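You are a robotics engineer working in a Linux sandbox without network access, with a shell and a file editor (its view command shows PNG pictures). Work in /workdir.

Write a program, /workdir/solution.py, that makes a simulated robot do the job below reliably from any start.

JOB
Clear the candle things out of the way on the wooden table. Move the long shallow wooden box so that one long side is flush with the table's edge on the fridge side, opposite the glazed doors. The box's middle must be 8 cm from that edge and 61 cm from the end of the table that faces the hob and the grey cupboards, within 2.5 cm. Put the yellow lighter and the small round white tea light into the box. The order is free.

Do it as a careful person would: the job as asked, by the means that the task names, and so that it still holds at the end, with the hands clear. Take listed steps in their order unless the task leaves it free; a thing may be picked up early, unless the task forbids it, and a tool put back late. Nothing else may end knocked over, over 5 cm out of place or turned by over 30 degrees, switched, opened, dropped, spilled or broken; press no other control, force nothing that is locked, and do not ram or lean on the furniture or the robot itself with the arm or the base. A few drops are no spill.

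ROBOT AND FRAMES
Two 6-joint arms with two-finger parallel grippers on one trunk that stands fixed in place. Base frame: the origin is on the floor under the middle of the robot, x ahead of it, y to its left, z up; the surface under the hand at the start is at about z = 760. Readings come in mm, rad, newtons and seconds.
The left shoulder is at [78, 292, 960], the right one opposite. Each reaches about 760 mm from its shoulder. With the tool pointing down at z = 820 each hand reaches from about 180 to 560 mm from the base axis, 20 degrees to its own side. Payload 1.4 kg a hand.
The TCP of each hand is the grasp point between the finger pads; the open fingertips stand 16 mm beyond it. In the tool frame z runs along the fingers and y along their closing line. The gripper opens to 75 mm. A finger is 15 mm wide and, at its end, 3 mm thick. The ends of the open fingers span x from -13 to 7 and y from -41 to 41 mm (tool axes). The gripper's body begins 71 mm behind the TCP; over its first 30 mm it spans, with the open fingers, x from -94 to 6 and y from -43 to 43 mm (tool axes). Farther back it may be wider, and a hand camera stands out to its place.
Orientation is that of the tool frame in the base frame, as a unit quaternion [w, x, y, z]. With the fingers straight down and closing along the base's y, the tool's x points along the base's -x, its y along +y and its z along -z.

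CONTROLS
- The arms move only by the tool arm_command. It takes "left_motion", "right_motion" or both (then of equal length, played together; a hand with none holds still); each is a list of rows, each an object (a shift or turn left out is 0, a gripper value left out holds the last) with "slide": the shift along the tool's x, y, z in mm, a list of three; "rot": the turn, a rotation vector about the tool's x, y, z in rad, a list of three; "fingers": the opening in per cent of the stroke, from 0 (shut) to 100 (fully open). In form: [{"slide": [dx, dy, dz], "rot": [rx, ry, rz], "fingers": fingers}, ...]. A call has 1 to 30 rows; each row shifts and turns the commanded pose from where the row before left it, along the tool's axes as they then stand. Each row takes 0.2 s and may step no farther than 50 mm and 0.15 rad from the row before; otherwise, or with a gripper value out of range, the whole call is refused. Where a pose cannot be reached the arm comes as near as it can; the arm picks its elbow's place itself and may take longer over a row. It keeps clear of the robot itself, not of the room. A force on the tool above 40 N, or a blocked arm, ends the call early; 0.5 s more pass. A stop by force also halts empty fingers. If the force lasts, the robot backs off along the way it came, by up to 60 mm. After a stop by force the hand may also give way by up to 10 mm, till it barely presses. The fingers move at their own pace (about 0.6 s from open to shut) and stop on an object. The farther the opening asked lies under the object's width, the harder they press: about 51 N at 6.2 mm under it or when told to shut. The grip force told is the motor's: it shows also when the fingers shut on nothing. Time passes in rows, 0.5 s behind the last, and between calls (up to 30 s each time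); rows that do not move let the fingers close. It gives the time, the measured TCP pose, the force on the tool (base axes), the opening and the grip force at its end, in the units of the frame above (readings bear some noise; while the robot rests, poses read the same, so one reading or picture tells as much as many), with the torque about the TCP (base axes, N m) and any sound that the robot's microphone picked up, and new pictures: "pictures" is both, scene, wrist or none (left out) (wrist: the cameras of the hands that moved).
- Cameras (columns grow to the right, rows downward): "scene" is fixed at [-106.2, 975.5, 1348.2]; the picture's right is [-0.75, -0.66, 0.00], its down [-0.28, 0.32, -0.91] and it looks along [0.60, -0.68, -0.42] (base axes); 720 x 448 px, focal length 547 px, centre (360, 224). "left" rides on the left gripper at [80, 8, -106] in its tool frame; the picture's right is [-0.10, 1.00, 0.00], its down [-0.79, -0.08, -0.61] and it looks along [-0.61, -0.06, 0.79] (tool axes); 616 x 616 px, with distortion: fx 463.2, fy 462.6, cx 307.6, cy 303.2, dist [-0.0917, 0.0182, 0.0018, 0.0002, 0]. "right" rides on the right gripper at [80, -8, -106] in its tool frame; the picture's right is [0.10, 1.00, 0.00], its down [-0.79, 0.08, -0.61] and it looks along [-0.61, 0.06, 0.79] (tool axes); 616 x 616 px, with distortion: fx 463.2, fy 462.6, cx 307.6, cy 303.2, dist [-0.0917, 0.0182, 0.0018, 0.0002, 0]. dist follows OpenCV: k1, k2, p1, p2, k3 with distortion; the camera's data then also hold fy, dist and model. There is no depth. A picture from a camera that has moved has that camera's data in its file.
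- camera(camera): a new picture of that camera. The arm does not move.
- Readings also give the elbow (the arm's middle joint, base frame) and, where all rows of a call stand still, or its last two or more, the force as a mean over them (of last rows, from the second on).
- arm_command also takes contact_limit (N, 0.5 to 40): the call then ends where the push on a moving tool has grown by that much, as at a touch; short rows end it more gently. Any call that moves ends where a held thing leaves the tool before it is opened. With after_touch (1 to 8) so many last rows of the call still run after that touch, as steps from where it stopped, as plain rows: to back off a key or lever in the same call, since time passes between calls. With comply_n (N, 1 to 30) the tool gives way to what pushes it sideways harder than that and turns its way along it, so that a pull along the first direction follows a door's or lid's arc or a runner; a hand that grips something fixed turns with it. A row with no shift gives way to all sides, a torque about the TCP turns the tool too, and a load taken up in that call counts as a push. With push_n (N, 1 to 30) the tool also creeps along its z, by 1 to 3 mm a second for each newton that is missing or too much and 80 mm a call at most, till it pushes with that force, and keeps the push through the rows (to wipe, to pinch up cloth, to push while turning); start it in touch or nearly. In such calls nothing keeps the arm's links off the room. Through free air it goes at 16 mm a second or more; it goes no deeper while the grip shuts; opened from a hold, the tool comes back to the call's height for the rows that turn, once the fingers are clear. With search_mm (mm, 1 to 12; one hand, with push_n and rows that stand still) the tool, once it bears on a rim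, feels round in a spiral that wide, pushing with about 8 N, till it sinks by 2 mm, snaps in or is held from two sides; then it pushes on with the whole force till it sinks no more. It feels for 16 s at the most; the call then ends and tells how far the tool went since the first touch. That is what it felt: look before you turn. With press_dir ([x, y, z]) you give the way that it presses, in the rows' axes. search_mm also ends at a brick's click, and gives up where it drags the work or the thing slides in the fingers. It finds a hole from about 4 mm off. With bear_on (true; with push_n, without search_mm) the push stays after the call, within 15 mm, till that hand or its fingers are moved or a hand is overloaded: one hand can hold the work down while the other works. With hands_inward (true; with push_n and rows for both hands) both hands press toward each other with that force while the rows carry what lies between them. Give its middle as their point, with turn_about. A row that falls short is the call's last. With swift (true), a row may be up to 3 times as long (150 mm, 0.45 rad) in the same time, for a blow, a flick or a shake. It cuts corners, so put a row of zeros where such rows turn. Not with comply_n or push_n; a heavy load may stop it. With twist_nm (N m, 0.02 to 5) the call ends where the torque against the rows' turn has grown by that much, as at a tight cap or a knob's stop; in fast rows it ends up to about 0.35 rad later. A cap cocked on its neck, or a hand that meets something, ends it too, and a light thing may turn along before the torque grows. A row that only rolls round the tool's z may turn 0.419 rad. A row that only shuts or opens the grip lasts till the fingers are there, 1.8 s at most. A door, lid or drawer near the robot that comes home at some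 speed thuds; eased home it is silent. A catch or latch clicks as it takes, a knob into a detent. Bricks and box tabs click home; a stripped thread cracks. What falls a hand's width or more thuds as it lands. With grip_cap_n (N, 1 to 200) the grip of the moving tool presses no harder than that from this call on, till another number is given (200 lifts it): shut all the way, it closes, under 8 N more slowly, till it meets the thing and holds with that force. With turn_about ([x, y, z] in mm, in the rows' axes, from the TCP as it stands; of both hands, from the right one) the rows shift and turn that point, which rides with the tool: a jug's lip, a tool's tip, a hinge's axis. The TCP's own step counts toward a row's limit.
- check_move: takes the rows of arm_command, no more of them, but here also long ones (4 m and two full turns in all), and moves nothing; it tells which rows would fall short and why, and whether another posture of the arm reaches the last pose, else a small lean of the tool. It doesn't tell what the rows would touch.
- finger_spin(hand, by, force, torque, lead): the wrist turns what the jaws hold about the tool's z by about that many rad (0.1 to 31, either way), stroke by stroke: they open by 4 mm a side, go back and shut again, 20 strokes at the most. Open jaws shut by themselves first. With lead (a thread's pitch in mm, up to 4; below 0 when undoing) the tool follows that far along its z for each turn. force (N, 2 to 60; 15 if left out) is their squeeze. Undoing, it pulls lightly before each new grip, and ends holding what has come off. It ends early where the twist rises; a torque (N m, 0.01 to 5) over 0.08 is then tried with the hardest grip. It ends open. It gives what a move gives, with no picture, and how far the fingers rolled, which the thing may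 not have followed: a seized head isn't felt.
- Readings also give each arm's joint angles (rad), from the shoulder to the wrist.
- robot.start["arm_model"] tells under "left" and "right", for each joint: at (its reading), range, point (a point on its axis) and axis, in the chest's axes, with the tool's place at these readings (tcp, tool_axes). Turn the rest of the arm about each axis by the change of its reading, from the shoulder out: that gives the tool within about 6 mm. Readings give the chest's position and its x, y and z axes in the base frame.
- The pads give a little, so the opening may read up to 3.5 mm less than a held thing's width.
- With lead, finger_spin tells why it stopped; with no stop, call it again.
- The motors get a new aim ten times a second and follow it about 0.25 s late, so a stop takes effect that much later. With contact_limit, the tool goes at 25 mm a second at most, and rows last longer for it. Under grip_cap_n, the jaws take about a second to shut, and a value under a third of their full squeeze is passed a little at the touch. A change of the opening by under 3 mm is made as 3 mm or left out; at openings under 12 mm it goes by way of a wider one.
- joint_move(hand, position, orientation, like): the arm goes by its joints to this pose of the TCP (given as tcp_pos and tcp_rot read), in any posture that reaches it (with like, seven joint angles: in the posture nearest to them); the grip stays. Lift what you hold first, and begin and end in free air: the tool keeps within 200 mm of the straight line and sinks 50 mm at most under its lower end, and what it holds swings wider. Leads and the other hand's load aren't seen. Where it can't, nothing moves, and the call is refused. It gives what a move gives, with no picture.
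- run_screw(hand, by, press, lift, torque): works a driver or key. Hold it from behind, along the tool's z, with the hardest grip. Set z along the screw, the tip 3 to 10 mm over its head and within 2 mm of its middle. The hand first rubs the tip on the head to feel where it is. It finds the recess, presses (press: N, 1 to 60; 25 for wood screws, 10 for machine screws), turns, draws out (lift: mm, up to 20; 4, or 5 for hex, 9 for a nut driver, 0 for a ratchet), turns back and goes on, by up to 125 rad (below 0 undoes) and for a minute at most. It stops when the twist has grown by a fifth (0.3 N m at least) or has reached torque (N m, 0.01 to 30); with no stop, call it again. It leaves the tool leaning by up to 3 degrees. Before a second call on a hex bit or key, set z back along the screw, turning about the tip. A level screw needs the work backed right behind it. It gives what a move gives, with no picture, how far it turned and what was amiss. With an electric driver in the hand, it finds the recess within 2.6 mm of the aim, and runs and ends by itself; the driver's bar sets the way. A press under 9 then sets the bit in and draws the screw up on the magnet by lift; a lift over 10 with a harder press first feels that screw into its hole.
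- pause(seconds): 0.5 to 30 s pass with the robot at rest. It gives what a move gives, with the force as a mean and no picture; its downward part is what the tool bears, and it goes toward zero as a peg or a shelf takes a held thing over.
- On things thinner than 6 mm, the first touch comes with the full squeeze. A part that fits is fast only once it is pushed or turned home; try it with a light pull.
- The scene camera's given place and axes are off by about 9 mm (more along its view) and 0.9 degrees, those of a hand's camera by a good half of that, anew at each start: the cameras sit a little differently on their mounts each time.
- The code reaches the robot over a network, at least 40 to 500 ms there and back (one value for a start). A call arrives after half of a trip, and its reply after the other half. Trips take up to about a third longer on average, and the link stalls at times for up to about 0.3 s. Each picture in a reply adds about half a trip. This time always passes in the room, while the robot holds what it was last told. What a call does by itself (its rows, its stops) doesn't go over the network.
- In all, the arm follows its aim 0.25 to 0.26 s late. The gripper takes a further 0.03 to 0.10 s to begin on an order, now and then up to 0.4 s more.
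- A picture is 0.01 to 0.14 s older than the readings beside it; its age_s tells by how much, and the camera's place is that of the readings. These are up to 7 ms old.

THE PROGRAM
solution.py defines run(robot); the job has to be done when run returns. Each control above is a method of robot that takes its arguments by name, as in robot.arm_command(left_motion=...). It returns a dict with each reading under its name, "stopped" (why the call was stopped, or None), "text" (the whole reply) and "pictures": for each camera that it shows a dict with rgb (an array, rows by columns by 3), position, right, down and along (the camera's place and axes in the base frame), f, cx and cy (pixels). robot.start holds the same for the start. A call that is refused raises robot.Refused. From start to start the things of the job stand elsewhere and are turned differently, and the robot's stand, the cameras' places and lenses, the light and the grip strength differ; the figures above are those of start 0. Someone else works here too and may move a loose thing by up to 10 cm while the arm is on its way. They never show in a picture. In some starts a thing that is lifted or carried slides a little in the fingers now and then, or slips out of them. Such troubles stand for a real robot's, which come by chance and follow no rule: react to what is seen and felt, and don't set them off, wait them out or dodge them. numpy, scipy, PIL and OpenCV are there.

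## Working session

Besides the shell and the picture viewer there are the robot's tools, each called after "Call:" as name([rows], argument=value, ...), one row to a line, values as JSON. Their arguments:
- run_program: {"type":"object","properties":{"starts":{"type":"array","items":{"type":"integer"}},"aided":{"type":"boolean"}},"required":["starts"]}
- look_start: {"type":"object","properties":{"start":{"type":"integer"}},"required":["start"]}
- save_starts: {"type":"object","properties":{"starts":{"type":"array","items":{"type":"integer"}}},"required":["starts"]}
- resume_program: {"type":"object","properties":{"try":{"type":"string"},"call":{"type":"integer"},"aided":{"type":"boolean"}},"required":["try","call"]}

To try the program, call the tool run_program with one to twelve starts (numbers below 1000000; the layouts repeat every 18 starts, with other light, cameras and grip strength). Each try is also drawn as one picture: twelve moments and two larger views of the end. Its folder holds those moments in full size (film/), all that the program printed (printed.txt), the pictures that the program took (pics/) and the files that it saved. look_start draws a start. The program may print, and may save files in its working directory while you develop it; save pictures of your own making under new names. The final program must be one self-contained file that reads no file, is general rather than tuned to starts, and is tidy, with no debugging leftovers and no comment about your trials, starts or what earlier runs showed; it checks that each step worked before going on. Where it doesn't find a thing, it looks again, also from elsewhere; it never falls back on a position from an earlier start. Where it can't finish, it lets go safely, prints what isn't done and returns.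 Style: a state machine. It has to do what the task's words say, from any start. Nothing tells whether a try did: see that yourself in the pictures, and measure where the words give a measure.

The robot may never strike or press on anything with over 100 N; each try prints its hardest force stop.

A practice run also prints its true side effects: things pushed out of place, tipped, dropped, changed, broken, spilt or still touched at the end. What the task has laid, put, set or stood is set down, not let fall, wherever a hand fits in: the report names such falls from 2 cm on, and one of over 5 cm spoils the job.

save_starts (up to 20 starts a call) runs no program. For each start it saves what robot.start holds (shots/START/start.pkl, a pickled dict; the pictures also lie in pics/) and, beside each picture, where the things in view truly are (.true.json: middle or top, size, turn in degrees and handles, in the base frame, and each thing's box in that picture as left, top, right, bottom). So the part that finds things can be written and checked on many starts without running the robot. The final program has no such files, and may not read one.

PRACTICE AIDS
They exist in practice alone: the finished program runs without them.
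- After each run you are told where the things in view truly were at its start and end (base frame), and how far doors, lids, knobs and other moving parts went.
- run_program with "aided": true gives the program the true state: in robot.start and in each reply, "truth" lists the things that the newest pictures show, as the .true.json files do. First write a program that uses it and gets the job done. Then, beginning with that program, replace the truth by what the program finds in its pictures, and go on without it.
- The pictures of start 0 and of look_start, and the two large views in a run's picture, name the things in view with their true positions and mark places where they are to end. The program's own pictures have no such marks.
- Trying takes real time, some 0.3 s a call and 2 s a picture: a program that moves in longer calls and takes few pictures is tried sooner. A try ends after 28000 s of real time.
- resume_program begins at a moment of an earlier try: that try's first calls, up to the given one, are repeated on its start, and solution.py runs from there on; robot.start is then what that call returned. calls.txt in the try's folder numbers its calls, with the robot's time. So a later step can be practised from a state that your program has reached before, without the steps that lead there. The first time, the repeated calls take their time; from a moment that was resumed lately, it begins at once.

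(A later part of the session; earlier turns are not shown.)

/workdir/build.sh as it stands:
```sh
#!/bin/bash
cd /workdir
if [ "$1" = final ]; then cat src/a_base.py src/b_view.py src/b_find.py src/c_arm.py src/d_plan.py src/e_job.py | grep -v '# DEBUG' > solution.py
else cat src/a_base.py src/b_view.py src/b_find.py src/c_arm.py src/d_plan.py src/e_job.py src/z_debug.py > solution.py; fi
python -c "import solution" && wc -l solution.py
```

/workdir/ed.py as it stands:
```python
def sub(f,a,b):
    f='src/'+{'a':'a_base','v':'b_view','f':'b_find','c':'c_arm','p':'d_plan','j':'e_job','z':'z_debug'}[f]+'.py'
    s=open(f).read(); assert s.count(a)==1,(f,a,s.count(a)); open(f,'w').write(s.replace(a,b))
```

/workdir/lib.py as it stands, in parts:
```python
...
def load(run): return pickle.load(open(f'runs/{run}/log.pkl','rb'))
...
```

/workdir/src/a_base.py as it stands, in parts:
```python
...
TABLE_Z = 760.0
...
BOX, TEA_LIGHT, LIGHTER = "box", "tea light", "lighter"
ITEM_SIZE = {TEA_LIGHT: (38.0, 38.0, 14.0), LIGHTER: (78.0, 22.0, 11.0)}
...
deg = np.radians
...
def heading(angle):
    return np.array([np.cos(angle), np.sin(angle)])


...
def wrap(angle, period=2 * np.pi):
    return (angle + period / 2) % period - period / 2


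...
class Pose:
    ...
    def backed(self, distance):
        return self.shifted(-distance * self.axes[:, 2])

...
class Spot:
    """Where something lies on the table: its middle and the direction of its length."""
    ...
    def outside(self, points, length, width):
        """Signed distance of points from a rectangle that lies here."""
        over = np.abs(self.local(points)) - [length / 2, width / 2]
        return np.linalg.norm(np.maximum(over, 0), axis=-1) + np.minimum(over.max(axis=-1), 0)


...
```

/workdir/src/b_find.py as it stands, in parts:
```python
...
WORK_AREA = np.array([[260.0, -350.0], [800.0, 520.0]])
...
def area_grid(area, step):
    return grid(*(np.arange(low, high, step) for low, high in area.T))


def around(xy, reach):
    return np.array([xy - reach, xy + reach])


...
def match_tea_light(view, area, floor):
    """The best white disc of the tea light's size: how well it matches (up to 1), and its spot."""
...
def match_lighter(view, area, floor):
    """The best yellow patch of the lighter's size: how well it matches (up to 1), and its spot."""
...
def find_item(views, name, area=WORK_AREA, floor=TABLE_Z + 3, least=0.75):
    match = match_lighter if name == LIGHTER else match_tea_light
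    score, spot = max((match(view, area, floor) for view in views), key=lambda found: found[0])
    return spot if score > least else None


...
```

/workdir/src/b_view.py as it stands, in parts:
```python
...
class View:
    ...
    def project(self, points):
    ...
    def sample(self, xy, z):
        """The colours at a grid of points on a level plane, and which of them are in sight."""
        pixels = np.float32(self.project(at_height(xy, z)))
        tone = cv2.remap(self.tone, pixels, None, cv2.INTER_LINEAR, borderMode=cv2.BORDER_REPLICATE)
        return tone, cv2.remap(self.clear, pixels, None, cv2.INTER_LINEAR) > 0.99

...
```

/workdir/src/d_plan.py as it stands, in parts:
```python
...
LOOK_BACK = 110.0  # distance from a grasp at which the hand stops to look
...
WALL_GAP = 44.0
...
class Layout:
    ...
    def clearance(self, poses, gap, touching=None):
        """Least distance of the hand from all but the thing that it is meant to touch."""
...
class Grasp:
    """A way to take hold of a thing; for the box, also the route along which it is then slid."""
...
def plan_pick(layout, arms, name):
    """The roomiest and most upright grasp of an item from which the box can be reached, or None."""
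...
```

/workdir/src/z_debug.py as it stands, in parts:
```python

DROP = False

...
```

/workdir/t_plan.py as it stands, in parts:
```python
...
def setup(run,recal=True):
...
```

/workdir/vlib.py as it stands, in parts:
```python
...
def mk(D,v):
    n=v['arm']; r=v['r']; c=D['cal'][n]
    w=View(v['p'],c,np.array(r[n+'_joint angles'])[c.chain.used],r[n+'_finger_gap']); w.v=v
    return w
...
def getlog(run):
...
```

View /workdir/x.png

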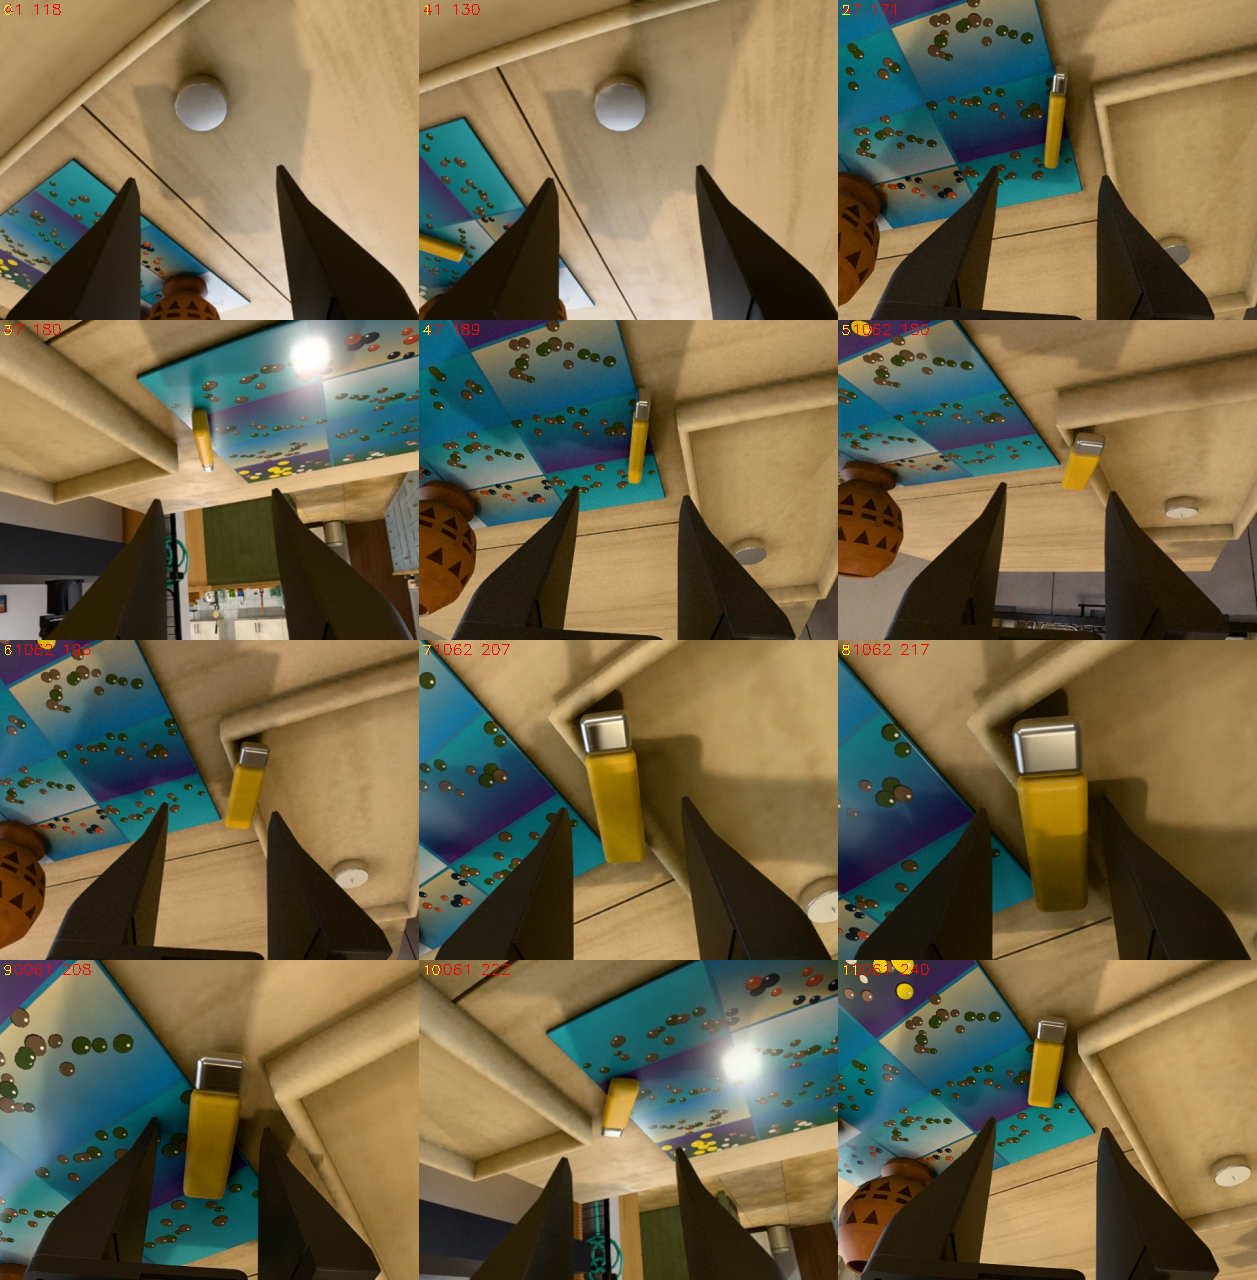

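```bash
cd /workdir && ls runs | wc -l; grep -l 'left the tool' runs/*/printed.txt runs/*/trace.txt runs/*/calls.txt 2>/dev/null; python - <<'E'
import pickle,glob,numpy as np,re,collections
c=collections.Counter()
for f in sorted(glob.glob('runs/0[12]*/log.pkl')):
    L=pickle.load(open(f,'rb'))
    for k,r in enumerate(L):
        if r.get('call')=='camera': continue
        for l in r.get('text','').splitlines():
            if re.search('sound|hear|thud|slid|slip|click',l): c[(f[5:-8],r['tag'],l[:90])]+=1
for k,v in list(c.items())[:30]: print(k,v)
E
sed -n '/^20[89] /p;/^21[0-2] /p' runs/021_start10061/trace.txt | cut -c1-100; python - <<'E'
import pickle
L=pickle.load(open('/workdir/runs/021_start10061/log.pkl','rb'))
for k in (175,176,177,209,210,211): print(k,L[k]['right_finger_gap'],L[k]['right_finger_force'],L[k]['right_tcp_pos'],L[k]['time_s'])
E
```

```text
96
runs/008_start0/printed.txt
runs/021_start10061/printed.txt
runs/008_start0/trace.txt
runs/021_start10061/trace.txt
208 pick camera right
209 pick t342.2 right n5 [448.2, -33.9, 782.1] F[0.6, 1.4, 5.7] gap 21.5  []
210 carry t344.3 right n5 [442.2, -36.6, 795.9] F[0.6, 0.6, -2.6] gap 22.0  []
211 carry t345.5 right n3 [443.4, -34.1, 800.3] F[-5.2, -3.3, 0.4] gap 0.0 stopped in row 1 (right h
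212 recover t346.8 right n1 [443.5, -34.5, 800.4] F[-2.8, -0.8, 0.4] gap 0.0  []
175 21.0 17.1 [567.6, -73.3, 792.0] 282.8
176 21.0 16.3 [554.6, -77.6, 803.3] 284.8
177 21.0 16.7 [566.7, -73.8, 826.3] 286.4
209 21.5 16.3 [448.2, -33.9, 782.1] 342.2
210 22.0 0.3 [442.2, -36.6, 795.9] 344.3
211 0.0 46.2 [443.4, -34.1, 800.3] 345.5
```

```bash
cd /workdir && grep -B6 -A2 'left the tool' runs/008_start0/trace.txt | cut -c1-150 | head -40; python - <<'E'
import pickle,glob,numpy as np
# dips of the grip force while holding
for f in sorted(glob.glob('runs/0[012]*/log.pkl')):
    L=pickle.load(open(f,'rb')); ev=[]
    for h in ('left','right'):
        prev=None
        for k,r in enumerate(L):
            if r.get('call')!='arm_command' or h+'_motion' not in r['args']: continue
            g,F=r[h+'_finger_gap'],r[h+'_finger_force']
            opened=any(w.get('fingers',0)>0 for w in r['args'][h+'_motion'])
            if prev and not opened and prev[0]>4 and prev[1]>8 and F<0.6*prev[1]: ev.append((k,r['tag'],prev,(g,F),r[h+'_tcp_pos'][2]))
            prev=(g,F)
    if ev: print(f[5:-8],ev)
E
```

```text
111 t123.7 right n6 [554.5, -146.6, 786.2] F[-0.5, -0.3, 1.4] gap 49.5  []
112 t125.5 right n6 [555.2, -146.9, 780.4] F[-0.6, -0.9, 4.2] gap 49.5  []
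113 t127.4 right n6 [555.1, -146.7, 780.3] F[-2.8, -0.8, 6.3] gap 49.5  []
115 t130.6 right n5 [557.2, -144.8, 779.9] F[-2.7, -0.7, 3.8] gap 21.4  []
117 t132.3 right n4 [547.4, -147.7, 793.3] F[-1.1, 0.1, -2.5] gap 21.4  []
118 t133.5 right n3 [559.0, -145.2, 819.8] F[6.7, 1.1, -1.7] gap 22.1  []
120 t134.2 right n3 [558.3, -143.0, 819.8] F[-0.4, -0.6, -1.5] gap 4.3 stopped in row 1 (right hand): the held thing left the tool; the commanded pose
122 t135.8 right n2 [558.5, -143.5, 819.2] F[0.4, 0.0, 0.6] gap 60.1  []
123 t137.2 right n4 [556.2, -143.6, 879.8] F[2.8, -0.1, -2.1] gap 60.1  []
008_start0 [(118, 'grip lighter', (21.4, 17.1), (22.1, 0.1), 819.8)]
010_start9 [(118, 'grip lighter', (21.1, 19.7), (21.8, 0.1), 828.4)]
016_start35 [(48, 'slide_box', (6.8, 60.3), (8.0, 0.1), 788.7)]
019_start45 [(102, 'carry', (36.0, 19.5), (37.4, 0.6), 820.2)]
020_start3054 [(78, 'carry', (36.4, 15.5), (37.7, 0.0), 794.1)]
021_start10061 [(210, 'carry', (21.5, 16.3), (22.0, 0.3), 795.9)]
```

```bash
cd /workdir && python - <<'E'
from vlib import *
np.set_printoptions(precision=2)
ims=[]
for run,ks in (('021_start41',(115,118,130,165+2,189+2,214-1)),('021_start47',(137,171,177,189))):
    D=getlog(run)
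    for v in D['V']:
        if v['k'] in ks:
            w=mk(D,v); t=v['T']['tea light']; xy=np.array(t['centre'][:2]); z=t['centre'][2]-7
            s,sp=match_tea_light(w,around(xy,25.),z)
            g=area_grid(around(xy,45.),0.5); tone,seen=w.sample(g,z+14); r=np.linalg.norm(g-sp.xy,axis=2)
            print(run,v['k'],t['tilt'],round(s,2),sp.xy-xy,np.percentile(tone[r<14],[10,90],axis=0).tolist().__repr__()[:0],np.median(tone[r<14],axis=0),np.percentile(tone[r<14][:,1],[5,95]),np.median(tone[(r>24)&(r<30)],axis=0))
            a=np.uint8(np.clip(170+110*tone[...,::-1],0,255)); c=np.uint8(np.clip(60+250*(tone[...,2]-tone[...,0]),0,255))
            ims.append(np.vstack([a,np.dstack([c]*3)]))
cv2.imwrite('x.png',np.hstack(ims))
E
```

```text
021_start41 115 180 0.88 [3. 3.]  [0.18 0.39 0.75] [0.34 0.41] [0.08 0.1  0.18]
021_start41 118 180 0.37 [-1.5 -4.5]  [-0.27 -0.14  0.13] [-0.37  0.17] [-0.21 -0.19 -0.18]
021_start41 130 180 0.33 [-3. -3.]  [-0.27 -0.13  0.15] [-0.44  0.2 ] [-0.2  -0.17 -0.15]
021_start41 167 180 0.46 [ 3. -3.]  [0.1  0.3  0.67] [-0.    0.37] [-0.2  -0.16 -0.09]
021_start41 191 180 0.33 [-3.  -4.5]  [-0.38 -0.27 -0.05] [-0.47  0.01] [-0.24 -0.21 -0.19]Traceback (most recent call last):
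  File "<stdin>", line 11, in <module>
    return _quantile_unchecked(
        a, q, axis, out, overwrite_input, method, keepdims, weights)
    return _ureduce(a,
                    func=_quantile_ureduce_func,
    ...<5 lines>...
                    overwrite_input=overwrite_input,
                    method=method)
    r = func(a, **kwargs)
    result = _quantile(arr,
                       quantiles=q,
    ...<2 lines>...
                       out=out,
                       weights=wgt)
    slices_having_nans = np.isnan(arr[-1, ...])
                                  ~~~^^^^^^^^^
IndexError: index -1 is out of bounds for axis 0 with size 0
```

View /workdir/x.png

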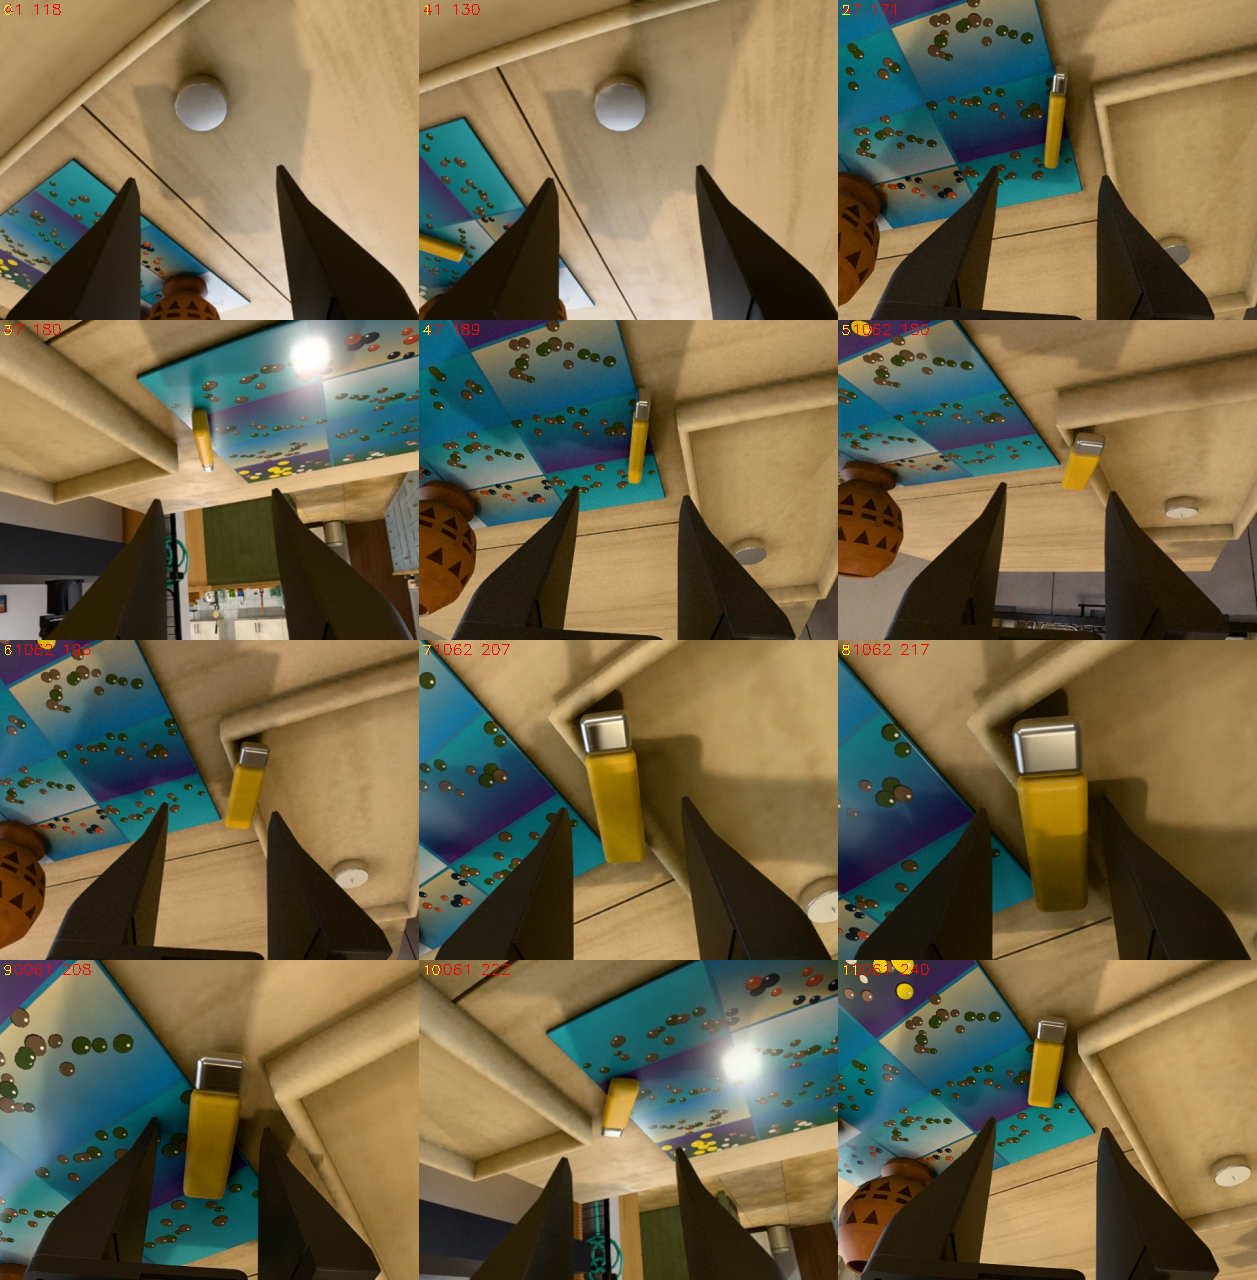

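```bash
cd /workdir && python - <<'E'
from ed import sub
sub('f','''def match_tea_light(view, area, floor):''','''def match_tea_light(view, area, floor, toppled):''')
sub('f','''    tone, seen = view.sample(xy, floor + height)
    smooth =''','''    tone, seen = view.sample(xy, floor + height)
    if toppled:  # its shiny underside differs from the wood in hue alone
        tone = tone - tone[..., :1]
    smooth =''')
sub('f','''def match_lighter(view, area, floor):''','''def match_lighter(view, area, floor, toppled):''')
sub('f','''    step, (_, width, height) = 1.5, ITEM_SIZE[LIGHTER]
''','''    step, (width, height) = 1.5, sorted(ITEM_SIZE[LIGHTER][1:], reverse=not toppled)
''')
sub('f','''cv2.MORPH_ELLIPSE, (11, 11))''','''cv2.MORPH_ELLIPSE, (int(width / 2),) * 2)''')
sub('f','''def find_item(views, name, area=WORK_AREA, floor=TABLE_Z + 3, least=0.75):
    match = match_lighter if name == LIGHTER else match_tea_light
    score, spot = max((match(view, area, floor) for view in views), key=lambda found: found[0])
''','''def find_item(views, name, toppled=False, area=WORK_AREA, floor=TABLE_Z + 3, least=0.75):
    """The item's spot, or None. Toppled, the tea light is upside down and the lighter on its narrow side."""
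    match = match_lighter if name == LIGHTER else match_tea_light
    score, spot = max((match(view, area, floor, toppled) for view in views), key=lambda found: found[0])
''')
E
cat > t_top.py <<'E'
from vlib import *
np.set_printoptions(precision=1)
for run,name,ks in (('021_start41','tea light',(115,118,130,142,167,179,191)),('021_start47','lighter',(168,171,180,189,197,206,215,224)),('021_start47','tea light',(137,168,177)),('021_start10061','lighter',(222,231)),('021_start11062','lighter',(180,188,196,204))):
    D=getlog(run); m=match_lighter if name=='lighter' else match_tea_light
    for v in D['V']:
        if v['k'] in ks:
            w=mk(D,v); t=v['T'][name]; xy=np.array(t['centre'][:2]); z=t['foot_top_z'][0]; s=''
            for top in (False,True):
                sc,sp=m(w,around(xy,35.),z,top); s+=f' | {sc:.2f} {None if sp is None else sp.xy-xy}'
            print(run[9:],name[:3],v['k'],v['tag'],t['tilt'],z,s)
E
python t_top.py
```

```text
41 tea 115 look 180 760.0  | 0.89 [2. 2.] | 0.95 [0.5 2. ]
41 tea 118 pick 180 760.0  | 0.37 [-1. -4.] | 0.83 [ 0.5 -4. ]
41 tea 130 pick 180 760.0  | 0.33 [-2.5 -4. ] | 0.82 [-1.  -2.5]
41 tea 142 pick 180 760.0  | 0.39 [ 0.5 -5.5] | 0.83 [-1. -4.]
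41 tea 167 pick 180 760.0  | 0.46 [ 2. -4.] | 0.89 [ 0.5 -2.5]
41 tea 179 pick 180 760.0  | 0.41 [ 2. -4.] | 0.88 [ 0.5 -2.5]
41 tea 191 pick 180 760.0  | 0.33 [-2.5 -4. ] | 0.84 [-1.  -2.5]
47 lig 168 look 90 764.0  | 0.96 [6.8 0.3] | 0.98 [1.8 2.8]
47 lig 171 pick 90 764.0  | 0.00 None | 1.00 [ 2.6 12.5]
47 lig 180 pick 90 764.0  | 0.00 None | 0.18 [ 8.6 23.2]
47 lig 189 pick 90 764.0  | 0.00 None | 1.00 [ 3.8 16.5]
47 lig 197 pick 90 764.0  | 0.00 None | 1.00 [ 3.3 12.4]
47 lig 206 pick 90 764.0  | 0.00 None | 1.00 [ 2.7 12.3]
47 lig 215 pick 90 764.0  | 0.00 None | 0.19 [ 9.5 25.5]
47 lig 224 pick 90 764.0  | 0.00 None | 0.69 [ 1.1 -1.8]
47 tea 137 look 180 767.0  | 0.76 [-2.5 -4. ] | 0.93 [-1.  -2.5]
47 tea 168 look 180 767.0  | 0.75 [-2.5 -4. ] | 0.93 [-1.  -2.5]
47 tea 177 look 180 767.0  | 0.76 [-2.5 -2.5] | 0.93 [-1.  -2.5]
10061 lig 222 pick 0 764.0  | 0.51 [10.1 11.4] | 0.80 [ 8.7 13.7]
10061 lig 231 pick 0 764.0  | 0.02 [17.5 22.1] | 0.00 [22.3 31.8]
11062 lig 180 pick 0 790.0  | 1.00 [10.7 17.6] | 0.46 [7.3 6.6]
11062 lig 188 pick 0 790.0  | 1.00 [ 8.1 12.7] | 0.48 [6.4 5.9]
11062 lig 196 pick 0 790.0  | 1.00 [ 6.6 13.6] | 0.52 [5.6 8.9]
11062 lig 204 pick 0 790.0  | 1.00 [2.4 5.4] | 0.41 [1.6 2.9]
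```

```bash
cd /workdir && cat > t_fp.py <<'E'
from vlib import *
import collections
runs=sorted(glob.glob(sys.argv[1]))
res=collections.defaultdict(list)
for run in runs:
    D=getlog(run[5:])
    for v in D['V']:
        if v['tag'] not in ('survey','look') : continue
        w=mk(D,v)
        # mask the true item out by searching areas that leave it out
        for name,m in (('tea light',match_tea_light),('lighter',match_lighter)):
            if name not in v['T']: continue
            t=v['T'][name]; c=np.array(t['centre'],float)
            w2=mk(D,v)
            p=w2.project(c+np.array([[45*np.cos(a),45*np.sin(a),0] for a in np.linspace(0,6.28,16)])*(1 if name=='lighter' else 0.6))
            cv2.fillConvexPoly(w2.clear,cv2.convexHull(np.int32(p)),0)
            for top in (False,True):
                s,sp=m(w2,WORK_AREA,763.,top); res[name,top].append((round(float(s),2),run[9:],v['k'],None if sp is None else sp.xy.round().tolist()))
for k,r in res.items(): print(k,len(r),sorted(r,key=lambda x:-x[0])[:7])
E
(python t_fp.py 'runs/019_*' > a.txt &  python t_fp.py 'runs/020_*' > b.txt; wait); cat a.txt b.txt
```

```text
('tea light', False) 166 [(0.64, 'start51', 14, [690.0, -61.0]), (0.61, 'start48', 3, [454.0, -112.0]), (0.61, 'start49', 14, [694.0, -16.0]), (0.6, 'start43', 12, [687.0, -7.0]), (0.6, 'start45', 12, [688.0, -13.0]), (0.6, 'start46', 12, [682.0, 42.0]), (0.6, 'start51', 126, [693.0, -60.0])]
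('tea light', True) 166 [(0.65, 'start44', 7, [669.0, -234.0]), (0.65, 'start49', 66, [716.0, -319.0]), (0.64, 'start41', 7, [681.0, -152.0]), (0.64, 'start42', 7, [680.0, -156.0]), (0.64, 'start49', 16, [652.0, -322.0]), (0.62, 'start44', 69, [708.0, -312.0]), (0.62, 'start45', 16, [646.0, -322.0])]
('lighter', False) 166 [(0.21, 'start50', 90, [490.0, -161.0]), (0.19, 'start50', 59, [490.0, -161.0]), (0.18, 'start47', 14, [488.0, -220.0]), (0.17, 'start39', 14, [490.0, -260.0]), (0.17, 'start48', 33, [488.0, -167.0]), (0.16, 'start44', 14, [485.0, -219.0]), (0.16, 'start48', 7, [489.0, -171.0])]
('lighter', True) 166 [(0.28, 'start42', 5, [486.0, -267.0]), (0.28, 'start43', 5, [482.0, -221.0]), (0.27, 'start43', 7, [480.0, -225.0]), (0.27, 'start44', 7, [483.0, -228.0]), (0.27, 'start45', 7, [482.0, -224.0]), (0.27, 'start48', 5, [481.0, -175.0]), (0.26, 'start45', 5, [483.0, -218.0])]
('tea light', False) 155 [(0.61, 'start11062', 12, [716.0, 38.0]), (0.61, 'start3054', 12, [682.0, 38.0]), (0.61, 'start5056', 3, [454.0, -114.0]), (0.61, 'start5056', 12, [714.0, 41.0]), (0.61, 'start5056', 14, [726.0, 34.0]), (0.6, 'start10061', 12, [686.0, 42.0]), (0.6, 'start11062', 14, [720.0, 36.0])]
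('tea light', True) 155 [(0.66, 'start2053', 101, [712.0, -322.0]), (0.66, 'start6057', 16, [639.0, -313.0]), (0.65, 'start12063', 7, [684.0, -157.0]), (0.65, 'start2053', 65, [712.0, -320.0]), (0.65, 'start8059', 16, [645.0, -312.0]), (0.64, 'start7058', 14, [706.0, -319.0]), (0.63, 'start11062', 39, [705.0, -258.0])]
('lighter', False) 155 [(0.23, 'start2053', 14, [483.0, -224.0]), (0.19, 'start1052', 64, [491.0, -214.0]), (0.18, 'start1052', 14, [487.0, -215.0]), (0.18, 'start4055', 14, [494.0, -268.0]), (0.17, 'start6057', 61, [490.0, -218.0]), (0.16, 'start2053', 65, [486.0, -220.0]), (0.15, 'start10061', 65, [490.0, -159.0])]
('lighter', True) 155 [(0.29, 'start7058', 5, [484.0, -217.0]), (0.28, 'start1052', 7, [482.0, -225.0]), (0.27, 'start12063', 7, [484.0, -273.0]), (0.27, 'start6057', 7, [483.0, -224.0]), (0.27, 'start8059', 5, [488.0, -219.0]), (0.27, 'start8059', 7, [484.0, -224.0]), (0.26, 'start11062', 7, [481.0, -172.0])]
```

```bash
cd /workdir && python - <<'E'
from ed import sub
sub('f','''def find_item(views, name, toppled=False, area=WORK_AREA, floor=TABLE_Z + 3, least=0.75):''','''def find_item(views, name, area=WORK_AREA, floor=TABLE_Z + 3, least=0.75):''')
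sub('f','''    score, spot = max((match(view, area, floor, toppled) for view in views), key=lambda found: found[0])
    return spot if score > least else None
''','''    for toppled in (False, True):
        score, spot = max((match(view, area, floor, toppled) for view in views), key=lambda found: found[0])
        if score > least:
            return spot
    return None
''')
sub('p','''WALL_GAP = 44.0
ITEM_GAP = {TEA_LIGHT: 64.0, LIGHTER: 50.0}
''','''WALL_GAP = 44.0
WIDE_PLAY, TIGHT_PLAY = 13.5, 7.0  # between an item and each open finger
''')
sub('p','''    tilt: float
    route: list = None
''','''    tilt: float
    gap: float  # of the open fingers
    route: list = None
''')
sub('p','''    for (yaw, along, cost), tilt in itertools.product(ways, range(0, 43, 3)):
        aside = abs(wrap(yaw - outward))
        if aside < deg(115):
            yield (cost + 0.8 * tilt + 5 * aside + 0.1 * np.linalg.norm(reach),
                   Grasp(arm, name, (along, 0.0), wrap(yaw - spot.yaw), deg(tilt)))
''','''    for (yaw, along, cost), tilt, play in itertools.product(ways, range(0, 43, 3), (WIDE_PLAY, TIGHT_PLAY)):
        aside = abs(wrap(yaw - outward))
        if aside < deg(115):
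            yield (cost + 0.8 * tilt + 5 * aside + 0.1 * np.linalg.norm(reach) + 8 * (WIDE_PLAY - play),
                   Grasp(arm, name, (along, 0.0), wrap(yaw - spot.yaw), deg(tilt), ITEM_SIZE[name][1] + 2 * play))
''')
sub('p','''        room = layout.clearance(way, ITEM_GAP[name], touching=name)
        if room < -3:
''','''        room = layout.clearance(way, grasp.gap, touching=name)
        if room < -8:  # the spheres stand out beyond the hand
''')
sub('p','layout.clearance(way, WALL_GAP, touching=BOX)','layout.clearance(way, grasp.gap, touching=BOX)')
sub('p','Grasp(arm, BOX, point, turn, deg(tilt), route)','Grasp(arm, BOX, point, turn, deg(tilt), WALL_GAP, route)')
sub('j','backed(LOOK_BACK), WALL_GAP)','backed(LOOK_BACK), grasp.gap)')
sub('j','backed(LOOK_BACK), ITEM_GAP[grasp.name])','backed(LOOK_BACK), grasp.gap)')
sub('z','''{np.array(p.point)}"''','''{np.array(p.point)} gap {p.gap}"''')
E
./build.sh; cat t_plan.py
```

```text
1345 solution.py
from vlib import *
for _f in('c_arm','d_plan'): exec(open(f'src/{_f}.py').read())
class R: pass
def setup(run,recal=True):
    D=getlog(run); r=R(); r.start=D['start']; arms=[Arm(r,'left'),Arm(r,'right')]; W={}
    for a in arms:
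        a.calibration=c=D['cal'][a.name]; W[a.name]=[mk(D,v) for v in D['V'] if v['arm']==a.name and v['tag']=='survey']
        if recal:
            c.camera_shift=np.zeros(3); [w.update() for w in W[a.name]]; c._fit_camera(W[a.name]); [w.update() for w in W[a.name]]
        a.reply=next(x for x in D['L'] if x['tag'] in('grasp_box','pick'))
        a.reply=[x for x in D['L'] if x['tag'] in('survey','decide') and 'left_tcp_pos' in x][:19][-1]
    lay=Layout(); ev=W['left']+W['right']; lay.pots,lay.mat=find_pots(ev),find_mat(ev); T={}
    for v in D['V']:
        if v['tag']=='survey': T=v['T']
    sp=lambda n: Spot(np.array(T[n]['centre'][:2],float),deg(T[n]['yaw']))
    lay.box=sp('seed box'); lay.items={n:find_item(ev,n) or sp(n) for n in ITEM_SIZE}
    return D,arms,lay,Spot(np.array([331,D['ty']-278.]),np.pi/2)
def show(g): return 'None' if g is None else f"{g.arm.name[0]} turn {np.degrees(g.turn):.0f} tilt {np.degrees(g.tilt):.0f} {np.array(g.point)}"
if __name__=='__main__':
  for run in sys.argv[1:]:
    D,arms,lay,goal=setup(run[5:]); t=time.time(); h=plan_hold(lay,arms,goal); t1=time.time(); lay.box=goal; out=[f'{show(h)} {t1-t:.1f}s']
    for n in ITEM_SIZE:
        t=time.time(); g=plan_pick(lay,arms,n); out.append(f'{show(g)} el {g.arm.solve(g.pose(lay.items[n]))[2]:.2f} {time.time()-t:.1f}s')
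    print(run[5:],' | '.join(out),[np.r_[p-[0,D['ty']-330],r].round() for p,r in lay.pots])
```

```bash
cd /workdir && cat > t_rand.py <<'E'
from t_plan import *
rng=np.random.default_rng(int(sys.argv[2])); import collections; c=collections.Counter(); tm=[]
for run in sorted(glob.glob(sys.argv[1])):
    D,arms,lay,goal=setup(run[5:],False); box0=lay.box; it0=dict(lay.items); dy=D['ty']-330
    for rep in range(8):
        for n in ITEM_SIZE:
            lay.box=goal; lay.items=dict(it0)
            if n==LIGHTER: lay.items[TEA_LIGHT]=Spot(goal.xy+[0,55])
            for _ in range(100):
                xy=it0[n].xy+rng.uniform(50,100)*heading(rng.uniform(0,6.28)); sp=Spot(xy,it0[n].yaw); L,Wd,_=ITEM_SIZE[n]
                if all(sp.outside(p,L,Wd)>r-4 for p,r in lay.pots) and goal.outside(xy,320,160)>L/2+3: break
            lay.items[n]=sp; t=time.time(); g=plan_pick(lay,arms,n); tm.append(time.time()-t)
            c[n,'none' if g is None else 'tight' if g.gap<ITEM_SIZE[n][1]+20 else 'ok']+=1
            if g is None: print(run[9:],n,D['ty'],(xy-[0,dy]).round(),f'{tm[-1]:.1f}s')
print(c,np.percentile(tm,[50,90,100]))
E
(timeout 560 python t_rand.py 'runs/019_start4[1-8]' 1 > a.txt &  timeout 560 python t_rand.py 'runs/020_start[1-5]*' 2 > b.txt; wait); cat a.txt b.txt
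```

```text
start43 lighter 330.0 [ 644. -131.] 0.1s
start44 lighter 330.0 [ 636. -137.] 0.2s
start46 lighter 380.0 [ 629. -150.] 0.2s
start47 tea light 330.0 [673.  43.] 1.1s
start48 lighter 380.0 [ 622. -145.] 0.2s
Counter({('tea light', 'ok'): 63, ('lighter', 'ok'): 60, ('lighter', 'none'): 4, ('tea light', 'none'): 1}) [0.1 1.1 1.8]
start10061 tea light 380.0 [708.  58.] 3.0s
start10061 tea light 380.0 [711.   7.] 0.4s
start10061 tea light 380.0 [696.  71.] 3.4s
start12063 lighter 280.0 [ 631. -142.] 0.2s
start5056 tea light 380.0 [657.  13.] 0.4s
Counter({('lighter', 'ok'): 63, ('tea light', 'ok'): 60, ('tea light', 'none'): 4, ('lighter', 'none'): 1}) [0.1 1.1 3.4]
```

```bash
cd /workdir && python - <<'E'
import pickle,glob,numpy as np
for run in sorted(glob.glob('runs/0[012]*')):
    if run.startswith('runs/021'): continue
    try: L=pickle.load(open(f'{run}/log.pkl','rb'))
    except: continue
    first={}; dy=None
    for k,r in enumerate(L):
        for t in r.get('truth',[]):
            n=t['name']
            if n=='drop-leaf table': dy=t['top'][1]-330
            if n in('lighter','tea light'):
                c=np.array(t['centre'])
                if n not in first: first[n]=[c,c]
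                elif c[2]<=first[n][0][2]+0.5 and c[0]>420: first[n][1]=c
    for n,(a,b) in first.items():
        if np.linalg.norm(a-b)>25: print(run[5:],n,(a-[0,dy,0]),'->',(b-[0,dy,0]),'dy',dy)
E
```

```text
009_start2 tea light [585.  59. 767.] -> [640.  39. 767.] dy 0.0
010_start11 tea light [577.  30. 767.] -> [633.  42. 767.] dy 0.0
015_start25 lighter [ 564. -135.  769.] -> [ 537. -138.  769.] dy 0.0
016_start29 lighter [ 564. -135.  769.] -> [488. -90. 769.] dy 0.0
016_start30 tea light [545.  34. 767.] -> [594.  71. 767.] dy 50.0
016_start35 lighter [ 564. -135.  769.] -> [547. -59. 769.] dy 50.0
019_start41 tea light [558.  97. 767.] -> [627.  29. 767.] dy -50.0
020_start10061 lighter [ 564. -135.  769.] -> [ 499. -197.  769.] dy 50.0
020_start6057 tea light [608.  70. 767.] -> [590. 166. 767.] dy 0.0
```

```bash
cd /workdir && ./build.sh; sed -i 's/^DROP = False/DROP = True/' solution.py
```

```text
1345 solution.py
```

Call:
run_program(starts=[41,47,50,60,61,62,63,64], aided=true)

```text
start 41: the program ran to its end; ended at 306 s after 217 calls; force stops 0; side effects: none; picture: runs/022_start41/film.png
truly, at the start (base frame, mm): seed box middle [485.0, 237.0, 775.0], turned 0.0 degrees; drop-leaf table top [650.0, 280.0, 760.0], turned 0.0 degrees; lighter middle [564.0, -185.0, 769.0], turned 42.0 degrees; tea light middle [558.0, 47.0, 767.0], turned 77.0 degrees; glass table mat middle [600.0, -173.0, 762.0], turned 0.0 degrees; carved coconut bowl middle [662.0, -102.0, 823.0], turned 0.0 degrees
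truly, at the end (base frame, mm): seed box middle [330.0, 5.0, 775.0], turned -90.0 degrees; drop-leaf table top [650.0, 280.0, 760.0], turned 0.0 degrees; lighter middle [324.0, -66.0, 772.0], turned 42.0 degrees; tea light middle [321.0, 67.0, 774.0], turned 99.0 degrees; glass table mat middle [600.0, -173.0, 762.0], turned 0.0 degrees
truly, parts that move: table leaf turns from 0 (shut) to 90 (open) degrees: -0 at the start, -0 to -0 on the way, -0 at the end
CARRY: INJECTED drop at 0.60 [416.8  52.5 820.3]
CARRY: INJECTED drop at 0.40 [ 465.8 -142.4  817.9]
Done: the box is in its place with both things in it
{'box': 1, 'tea light': 2, 'troubles': 2, 'lighter': 2} goal [333.6   1.7] box [331.7   1.3]

start 47: the program ran to its end; ended at 423 s after 350 calls; force stops 0; side effects: lighter was let fall 3 cm into its place; tea light was let fall 3 cm into its place; picture: runs/022_start47/film.png
truly, at the start (base frame, mm): seed box middle [479.0, 143.0, 775.0], turned 0.0 degrees; drop-leaf table top [650.0, 330.0, 760.0], turned 0.0 degrees; lighter middle [564.0, -135.0, 769.0], turned 42.0 degrees; tea light middle [577.0, 30.0, 767.0], turned 104.0 degrees; glass table mat middle [600.0, -123.0, 762.0], turned 0.0 degrees; carved coconut bowl middle [662.0, -52.0, 823.0], turned 0.0 degrees
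truly, at the end (base frame, mm): seed box middle [333.0, 62.0, 775.0], turned -91.0 degrees; drop-leaf table top [650.0, 330.0, 760.0], turned 0.0 degrees; lighter middle [433.0, -80.0, 765.0], turned 92.0 degrees; tea light middle [385.0, 95.0, 774.0], turned 82.0 degrees; glass table mat middle [600.0, -123.0, 762.0], turned 0.0 degrees
truly, parts that move: table leaf turns from 0 (shut) to 90 (open) degrees: -0 at the start, -0 to -0 on the way, -0 at the end
CARRY: INJECTED drop at 0.76 [389.8  90.5 822.4]
CARRY: INJECTED drop at 0.52 [443.5 -71.3 817.8]
PICK: the fingers do not hold the lighter
PICK: the lighter is no longer where it was
PICK: the lighter is no longer where it was
PICK: the lighter is no longer where it was
PICK: the lighter is no longer where it was
PICK: the fingers do not hold the lighter
PICK: the lighter is no longer where it was
Not done: the lighter is not in the box
{'box': 1, 'tea light': 1, 'troubles': 9, 'lighter': 8} goal [332.5  52.3] box [333.6  57.4]

start 50: the program ran to its end; ended at 326 s after 236 calls; force stops 0; side effects: none; picture: runs/022_start50/film.png
truly, at the start (base frame, mm): seed box middle [391.0, 260.0, 775.0], turned 0.0 degrees; drop-leaf table top [650.0, 380.0, 760.0], turned 0.0 degrees; lighter middle [564.0, -85.0, 769.0], turned 42.0 degrees; tea light middle [615.0, 154.0, 767.0], turned -177.0 degrees; glass table mat middle [600.0, -73.0, 762.0], turned 0.0 degrees; carved coconut bowl middle [662.0, -2.0, 823.0], turned 0.0 degrees; jade plant middle [690.0, -125.0, 854.0], turned 0.0 degrees
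truly, at the end (base frame, mm): seed box middle [328.0, 104.0, 775.0], turned 90.0 degrees; drop-leaf table top [650.0, 380.0, 760.0], turned 0.0 degrees; lighter middle [329.0, 33.0, 772.0], turned 51.0 degrees; tea light middle [337.0, 156.0, 774.0], turned 170.0 degrees
truly, parts that move: table leaf turns from 0 (shut) to 90 (open) degrees: -0 at the start, -0 to -0 on the way, -0 at the end
GRASP_BOX: the fingers do not hold the box
CARRY: INJECTED drop at 0.32 [520.8 154.9 814.9]
CARRY: INJECTED drop at 0.17 [532.9 -58.4 817.9]
Done: the box is in its place with both things in it
{'box': 2, 'troubles': 3, 'tea light': 2, 'lighter': 2} goal [335.9  98.5] box [336.  101.6]

start 60: the program ran to its end; ended at 200 s after 164 calls; force stops 0; side effects: none; picture: runs/022_start60/film.png
truly, at the start (base frame, mm): seed box middle [364.0, 188.0, 775.0], turned 0.0 degrees; drop-leaf table top [650.0, 280.0, 760.0], turned 0.0 degrees; lighter middle [564.0, -185.0, 769.0], turned 42.0 degrees; tea light middle [506.0, -15.0, 767.0], turned -78.0 degrees; glass table mat middle [600.0, -173.0, 762.0], turned 0.0 degrees; carved coconut bowl middle [662.0, -102.0, 823.0], turned 0.0 degrees
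truly, at the end (base frame, mm): seed box middle [334.0, 6.0, 775.0], turned -90.0 degrees; drop-leaf table top [650.0, 280.0, 760.0], turned 0.0 degrees; lighter middle [384.0, -17.0, 772.0], turned 109.0 degrees; tea light middle [340.0, -55.0, 774.0], turned -41.0 degrees; glass table mat middle [600.0, -173.0, 762.0], turned 0.0 degrees
truly, parts that move: table leaf turns from 0 (shut) to 90 (open) degrees: -0 at the start, -0 to -0 on the way, -0 at the end
CARRY: INJECTED drop at 0.32 [449.8 -30.  819.8]
CARRY: INJECTED drop at 0.76 [392.6 -19.4 818.6]
Done: the box is in its place with both things in it
{'box': 1, 'tea light': 2, 'troubles': 2, 'lighter': 1} goal [333.9  -0.8] box [336.3   1.5]

start 61: the program ran to its end; ended at 334 s after 234 calls; force stops 0; side effects: none; picture: runs/022_start61/film.png
truly, at the start (base frame, mm): seed box middle [476.0, 323.0, 775.0], turned 0.0 degrees; drop-leaf table top [650.0, 330.0, 760.0], turned 0.0 degrees; lighter middle [564.0, -135.0, 769.0], turned 42.0 degrees; tea light middle [594.0, 97.0, 767.0], turned -117.0 degrees; glass table mat middle [600.0, -123.0, 762.0], turned 0.0 degrees; carved coconut bowl middle [662.0, -52.0, 823.0], turned 0.0 degrees
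truly, at the end (base frame, mm): seed box middle [333.0, 50.0, 775.0], turned -89.0 degrees; drop-leaf table top [650.0, 330.0, 760.0], turned 0.0 degrees; lighter middle [332.0, -18.0, 772.0], turned 46.0 degrees; tea light middle [331.0, 109.0, 774.0], turned -144.0 degrees; glass table mat middle [600.0, -123.0, 762.0], turned 0.0 degrees
truly, parts that move: table leaf turns from 0 (shut) to 90 (open) degrees: -0 at the start, -0 to -0 on the way, -0 at the end
PICK: the tea light is no longer where it was
CARRY: INJECTED drop at 0.14 [524.5  65.  824.3]
CARRY: INJECTED drop at 0.19 [ 523.  -108.   816.1]
Done: the box is in its place with both things in it
{'box': 1, 'tea light': 3, 'troubles': 3, 'lighter': 2} goal [334.4  51.7] box [335.1  46.8]

start 62: the program ran to its end; ended at 353 s after 269 calls; force stops 0; side effects: none; picture: runs/022_start62/film.png
truly, at the start (base frame, mm): seed box middle [443.0, 184.0, 775.0], turned 0.0 degrees; drop-leaf table top [650.0, 330.0, 760.0], turned 0.0 degrees; lighter middle [564.0, -135.0, 769.0], turned 42.0 degrees; tea light middle [505.0, 27.0, 767.0], turned -15.0 degrees; glass table mat middle [600.0, -123.0, 762.0], turned 0.0 degrees; carved coconut bowl middle [662.0, -52.0, 823.0], turned 0.0 degrees
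truly, at the end (base frame, mm): seed box middle [335.0, 55.0, 775.0], turned -90.0 degrees; drop-leaf table top [650.0, 330.0, 760.0], turned 0.0 degrees; lighter middle [328.0, -12.0, 772.0], turned 48.0 degrees; tea light middle [331.0, 110.0, 774.0], turned -68.0 degrees; glass table mat middle [600.0, -123.0, 762.0], turned 0.0 degrees
truly, parts that move: table leaf turns from 0 (shut) to 90 (open) degrees: -0 at the start, -0 to -0 on the way, -0 at the end
GRASP_BOX: the box has been shifted along its length
CARRY: INJECTED drop at 0.27 [453.7  46.5 823.8]
CARRY: INJECTED drop at 0.28 [498.1 -99.4 817.5]
Done: the box is in its place with both things in it
{'box': 3, 'troubles': 3, 'tea light': 2, 'lighter': 2} goal [330.   52.7] box [331.   53.2]

start 63: the program ran to its end; ended at 277 s after 208 calls; force stops 0; side effects: none; picture: runs/022_start63/film.png
truly, at the start (base frame, mm): seed box middle [377.0, 175.0, 775.0], turned 0.0 degrees; drop-leaf table top [650.0, 330.0, 760.0], turned 0.0 degrees; lighter middle [564.0, -135.0, 769.0], turned 42.0 degrees; tea light middle [608.0, 70.0, 767.0], turned -165.0 degrees; glass table mat middle [600.0, -123.0, 762.0], turned 0.0 degrees; carved coconut bowl middle [662.0, -52.0, 823.0], turned 0.0 degrees
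truly, at the end (base frame, mm): seed box middle [335.0, 47.0, 775.0], turned 90.0 degrees; drop-leaf table top [650.0, 330.0, 760.0], turned 0.0 degrees; lighter middle [332.0, -21.0, 772.0], turned 46.0 degrees; tea light middle [337.0, 101.0, 774.0], turned 180.0 degrees
truly, parts that move: table leaf turns from 0 (shut) to 90 (open) degrees: -0 at the start, -0 to -0 on the way, -0 at the end
CARRY: INJECTED drop at 0.38 [501.   82.8 817.7]
CARRY: INJECTED drop at 0.22 [ 519.1 -106.9  820.3]
Done: the box is in its place with both things in it
{'box': 1, 'tea light': 2, 'troubles': 2, 'lighter': 2} goal [334.5  47.4] box [338.9  43.2]

start 64: the program ran to its end; ended at 665 s after 532 calls; force stops 0; side effects: none; picture: runs/022_start64/film.png
truly, at the start (base frame, mm): seed box middle [507.0, 326.0, 775.0], turned 0.0 degrees; drop-leaf table top [650.0, 380.0, 760.0], turned 0.0 degrees; lighter middle [564.0, -85.0, 769.0], turned 42.0 degrees; tea light middle [534.0, 86.0, 767.0], turned 143.0 degrees; glass table mat middle [600.0, -73.0, 762.0], turned 0.0 degrees; carved coconut bowl middle [662.0, -2.0, 823.0], turned 0.0 degrees; jade plant middle [690.0, -125.0, 854.0], turned 0.0 degrees
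truly, at the end (base frame, mm): seed box middle [328.0, 103.0, 775.0], turned -91.0 degrees; drop-leaf table top [650.0, 380.0, 760.0], turned 0.0 degrees; lighter middle [339.0, 42.0, 772.0], turned 137.0 degrees; tea light middle [371.0, 152.0, 774.0], turned 127.0 degrees
truly, parts that move: table leaf turns from 0 (shut) to 90 (open) degrees: -0 at the start, -0 to -0 on the way, -0 at the end
PICK: the tea light is no longer where it was
CARRY: INJECTED drop at 0.82 [382.9 150.  821.9]
CARRY: INJECTED drop at 0.59 [428.9 -16.5 821.2]
PICK: the fingers do not hold the lighter
PICK: the fingers do not hold the lighter
PICK: the fingers do not hold the lighter
PICK: the lighter is no longer where it was
PICK: the fingers do not hold the lighter
PICK: the fingers do not hold the lighter
Done: the box is in its place with both things in it
{'box': 3, 'tea light': 2, 'troubles': 9, 'lighter': 8} goal [335.1  98.6] box [332.8 100. ]
```

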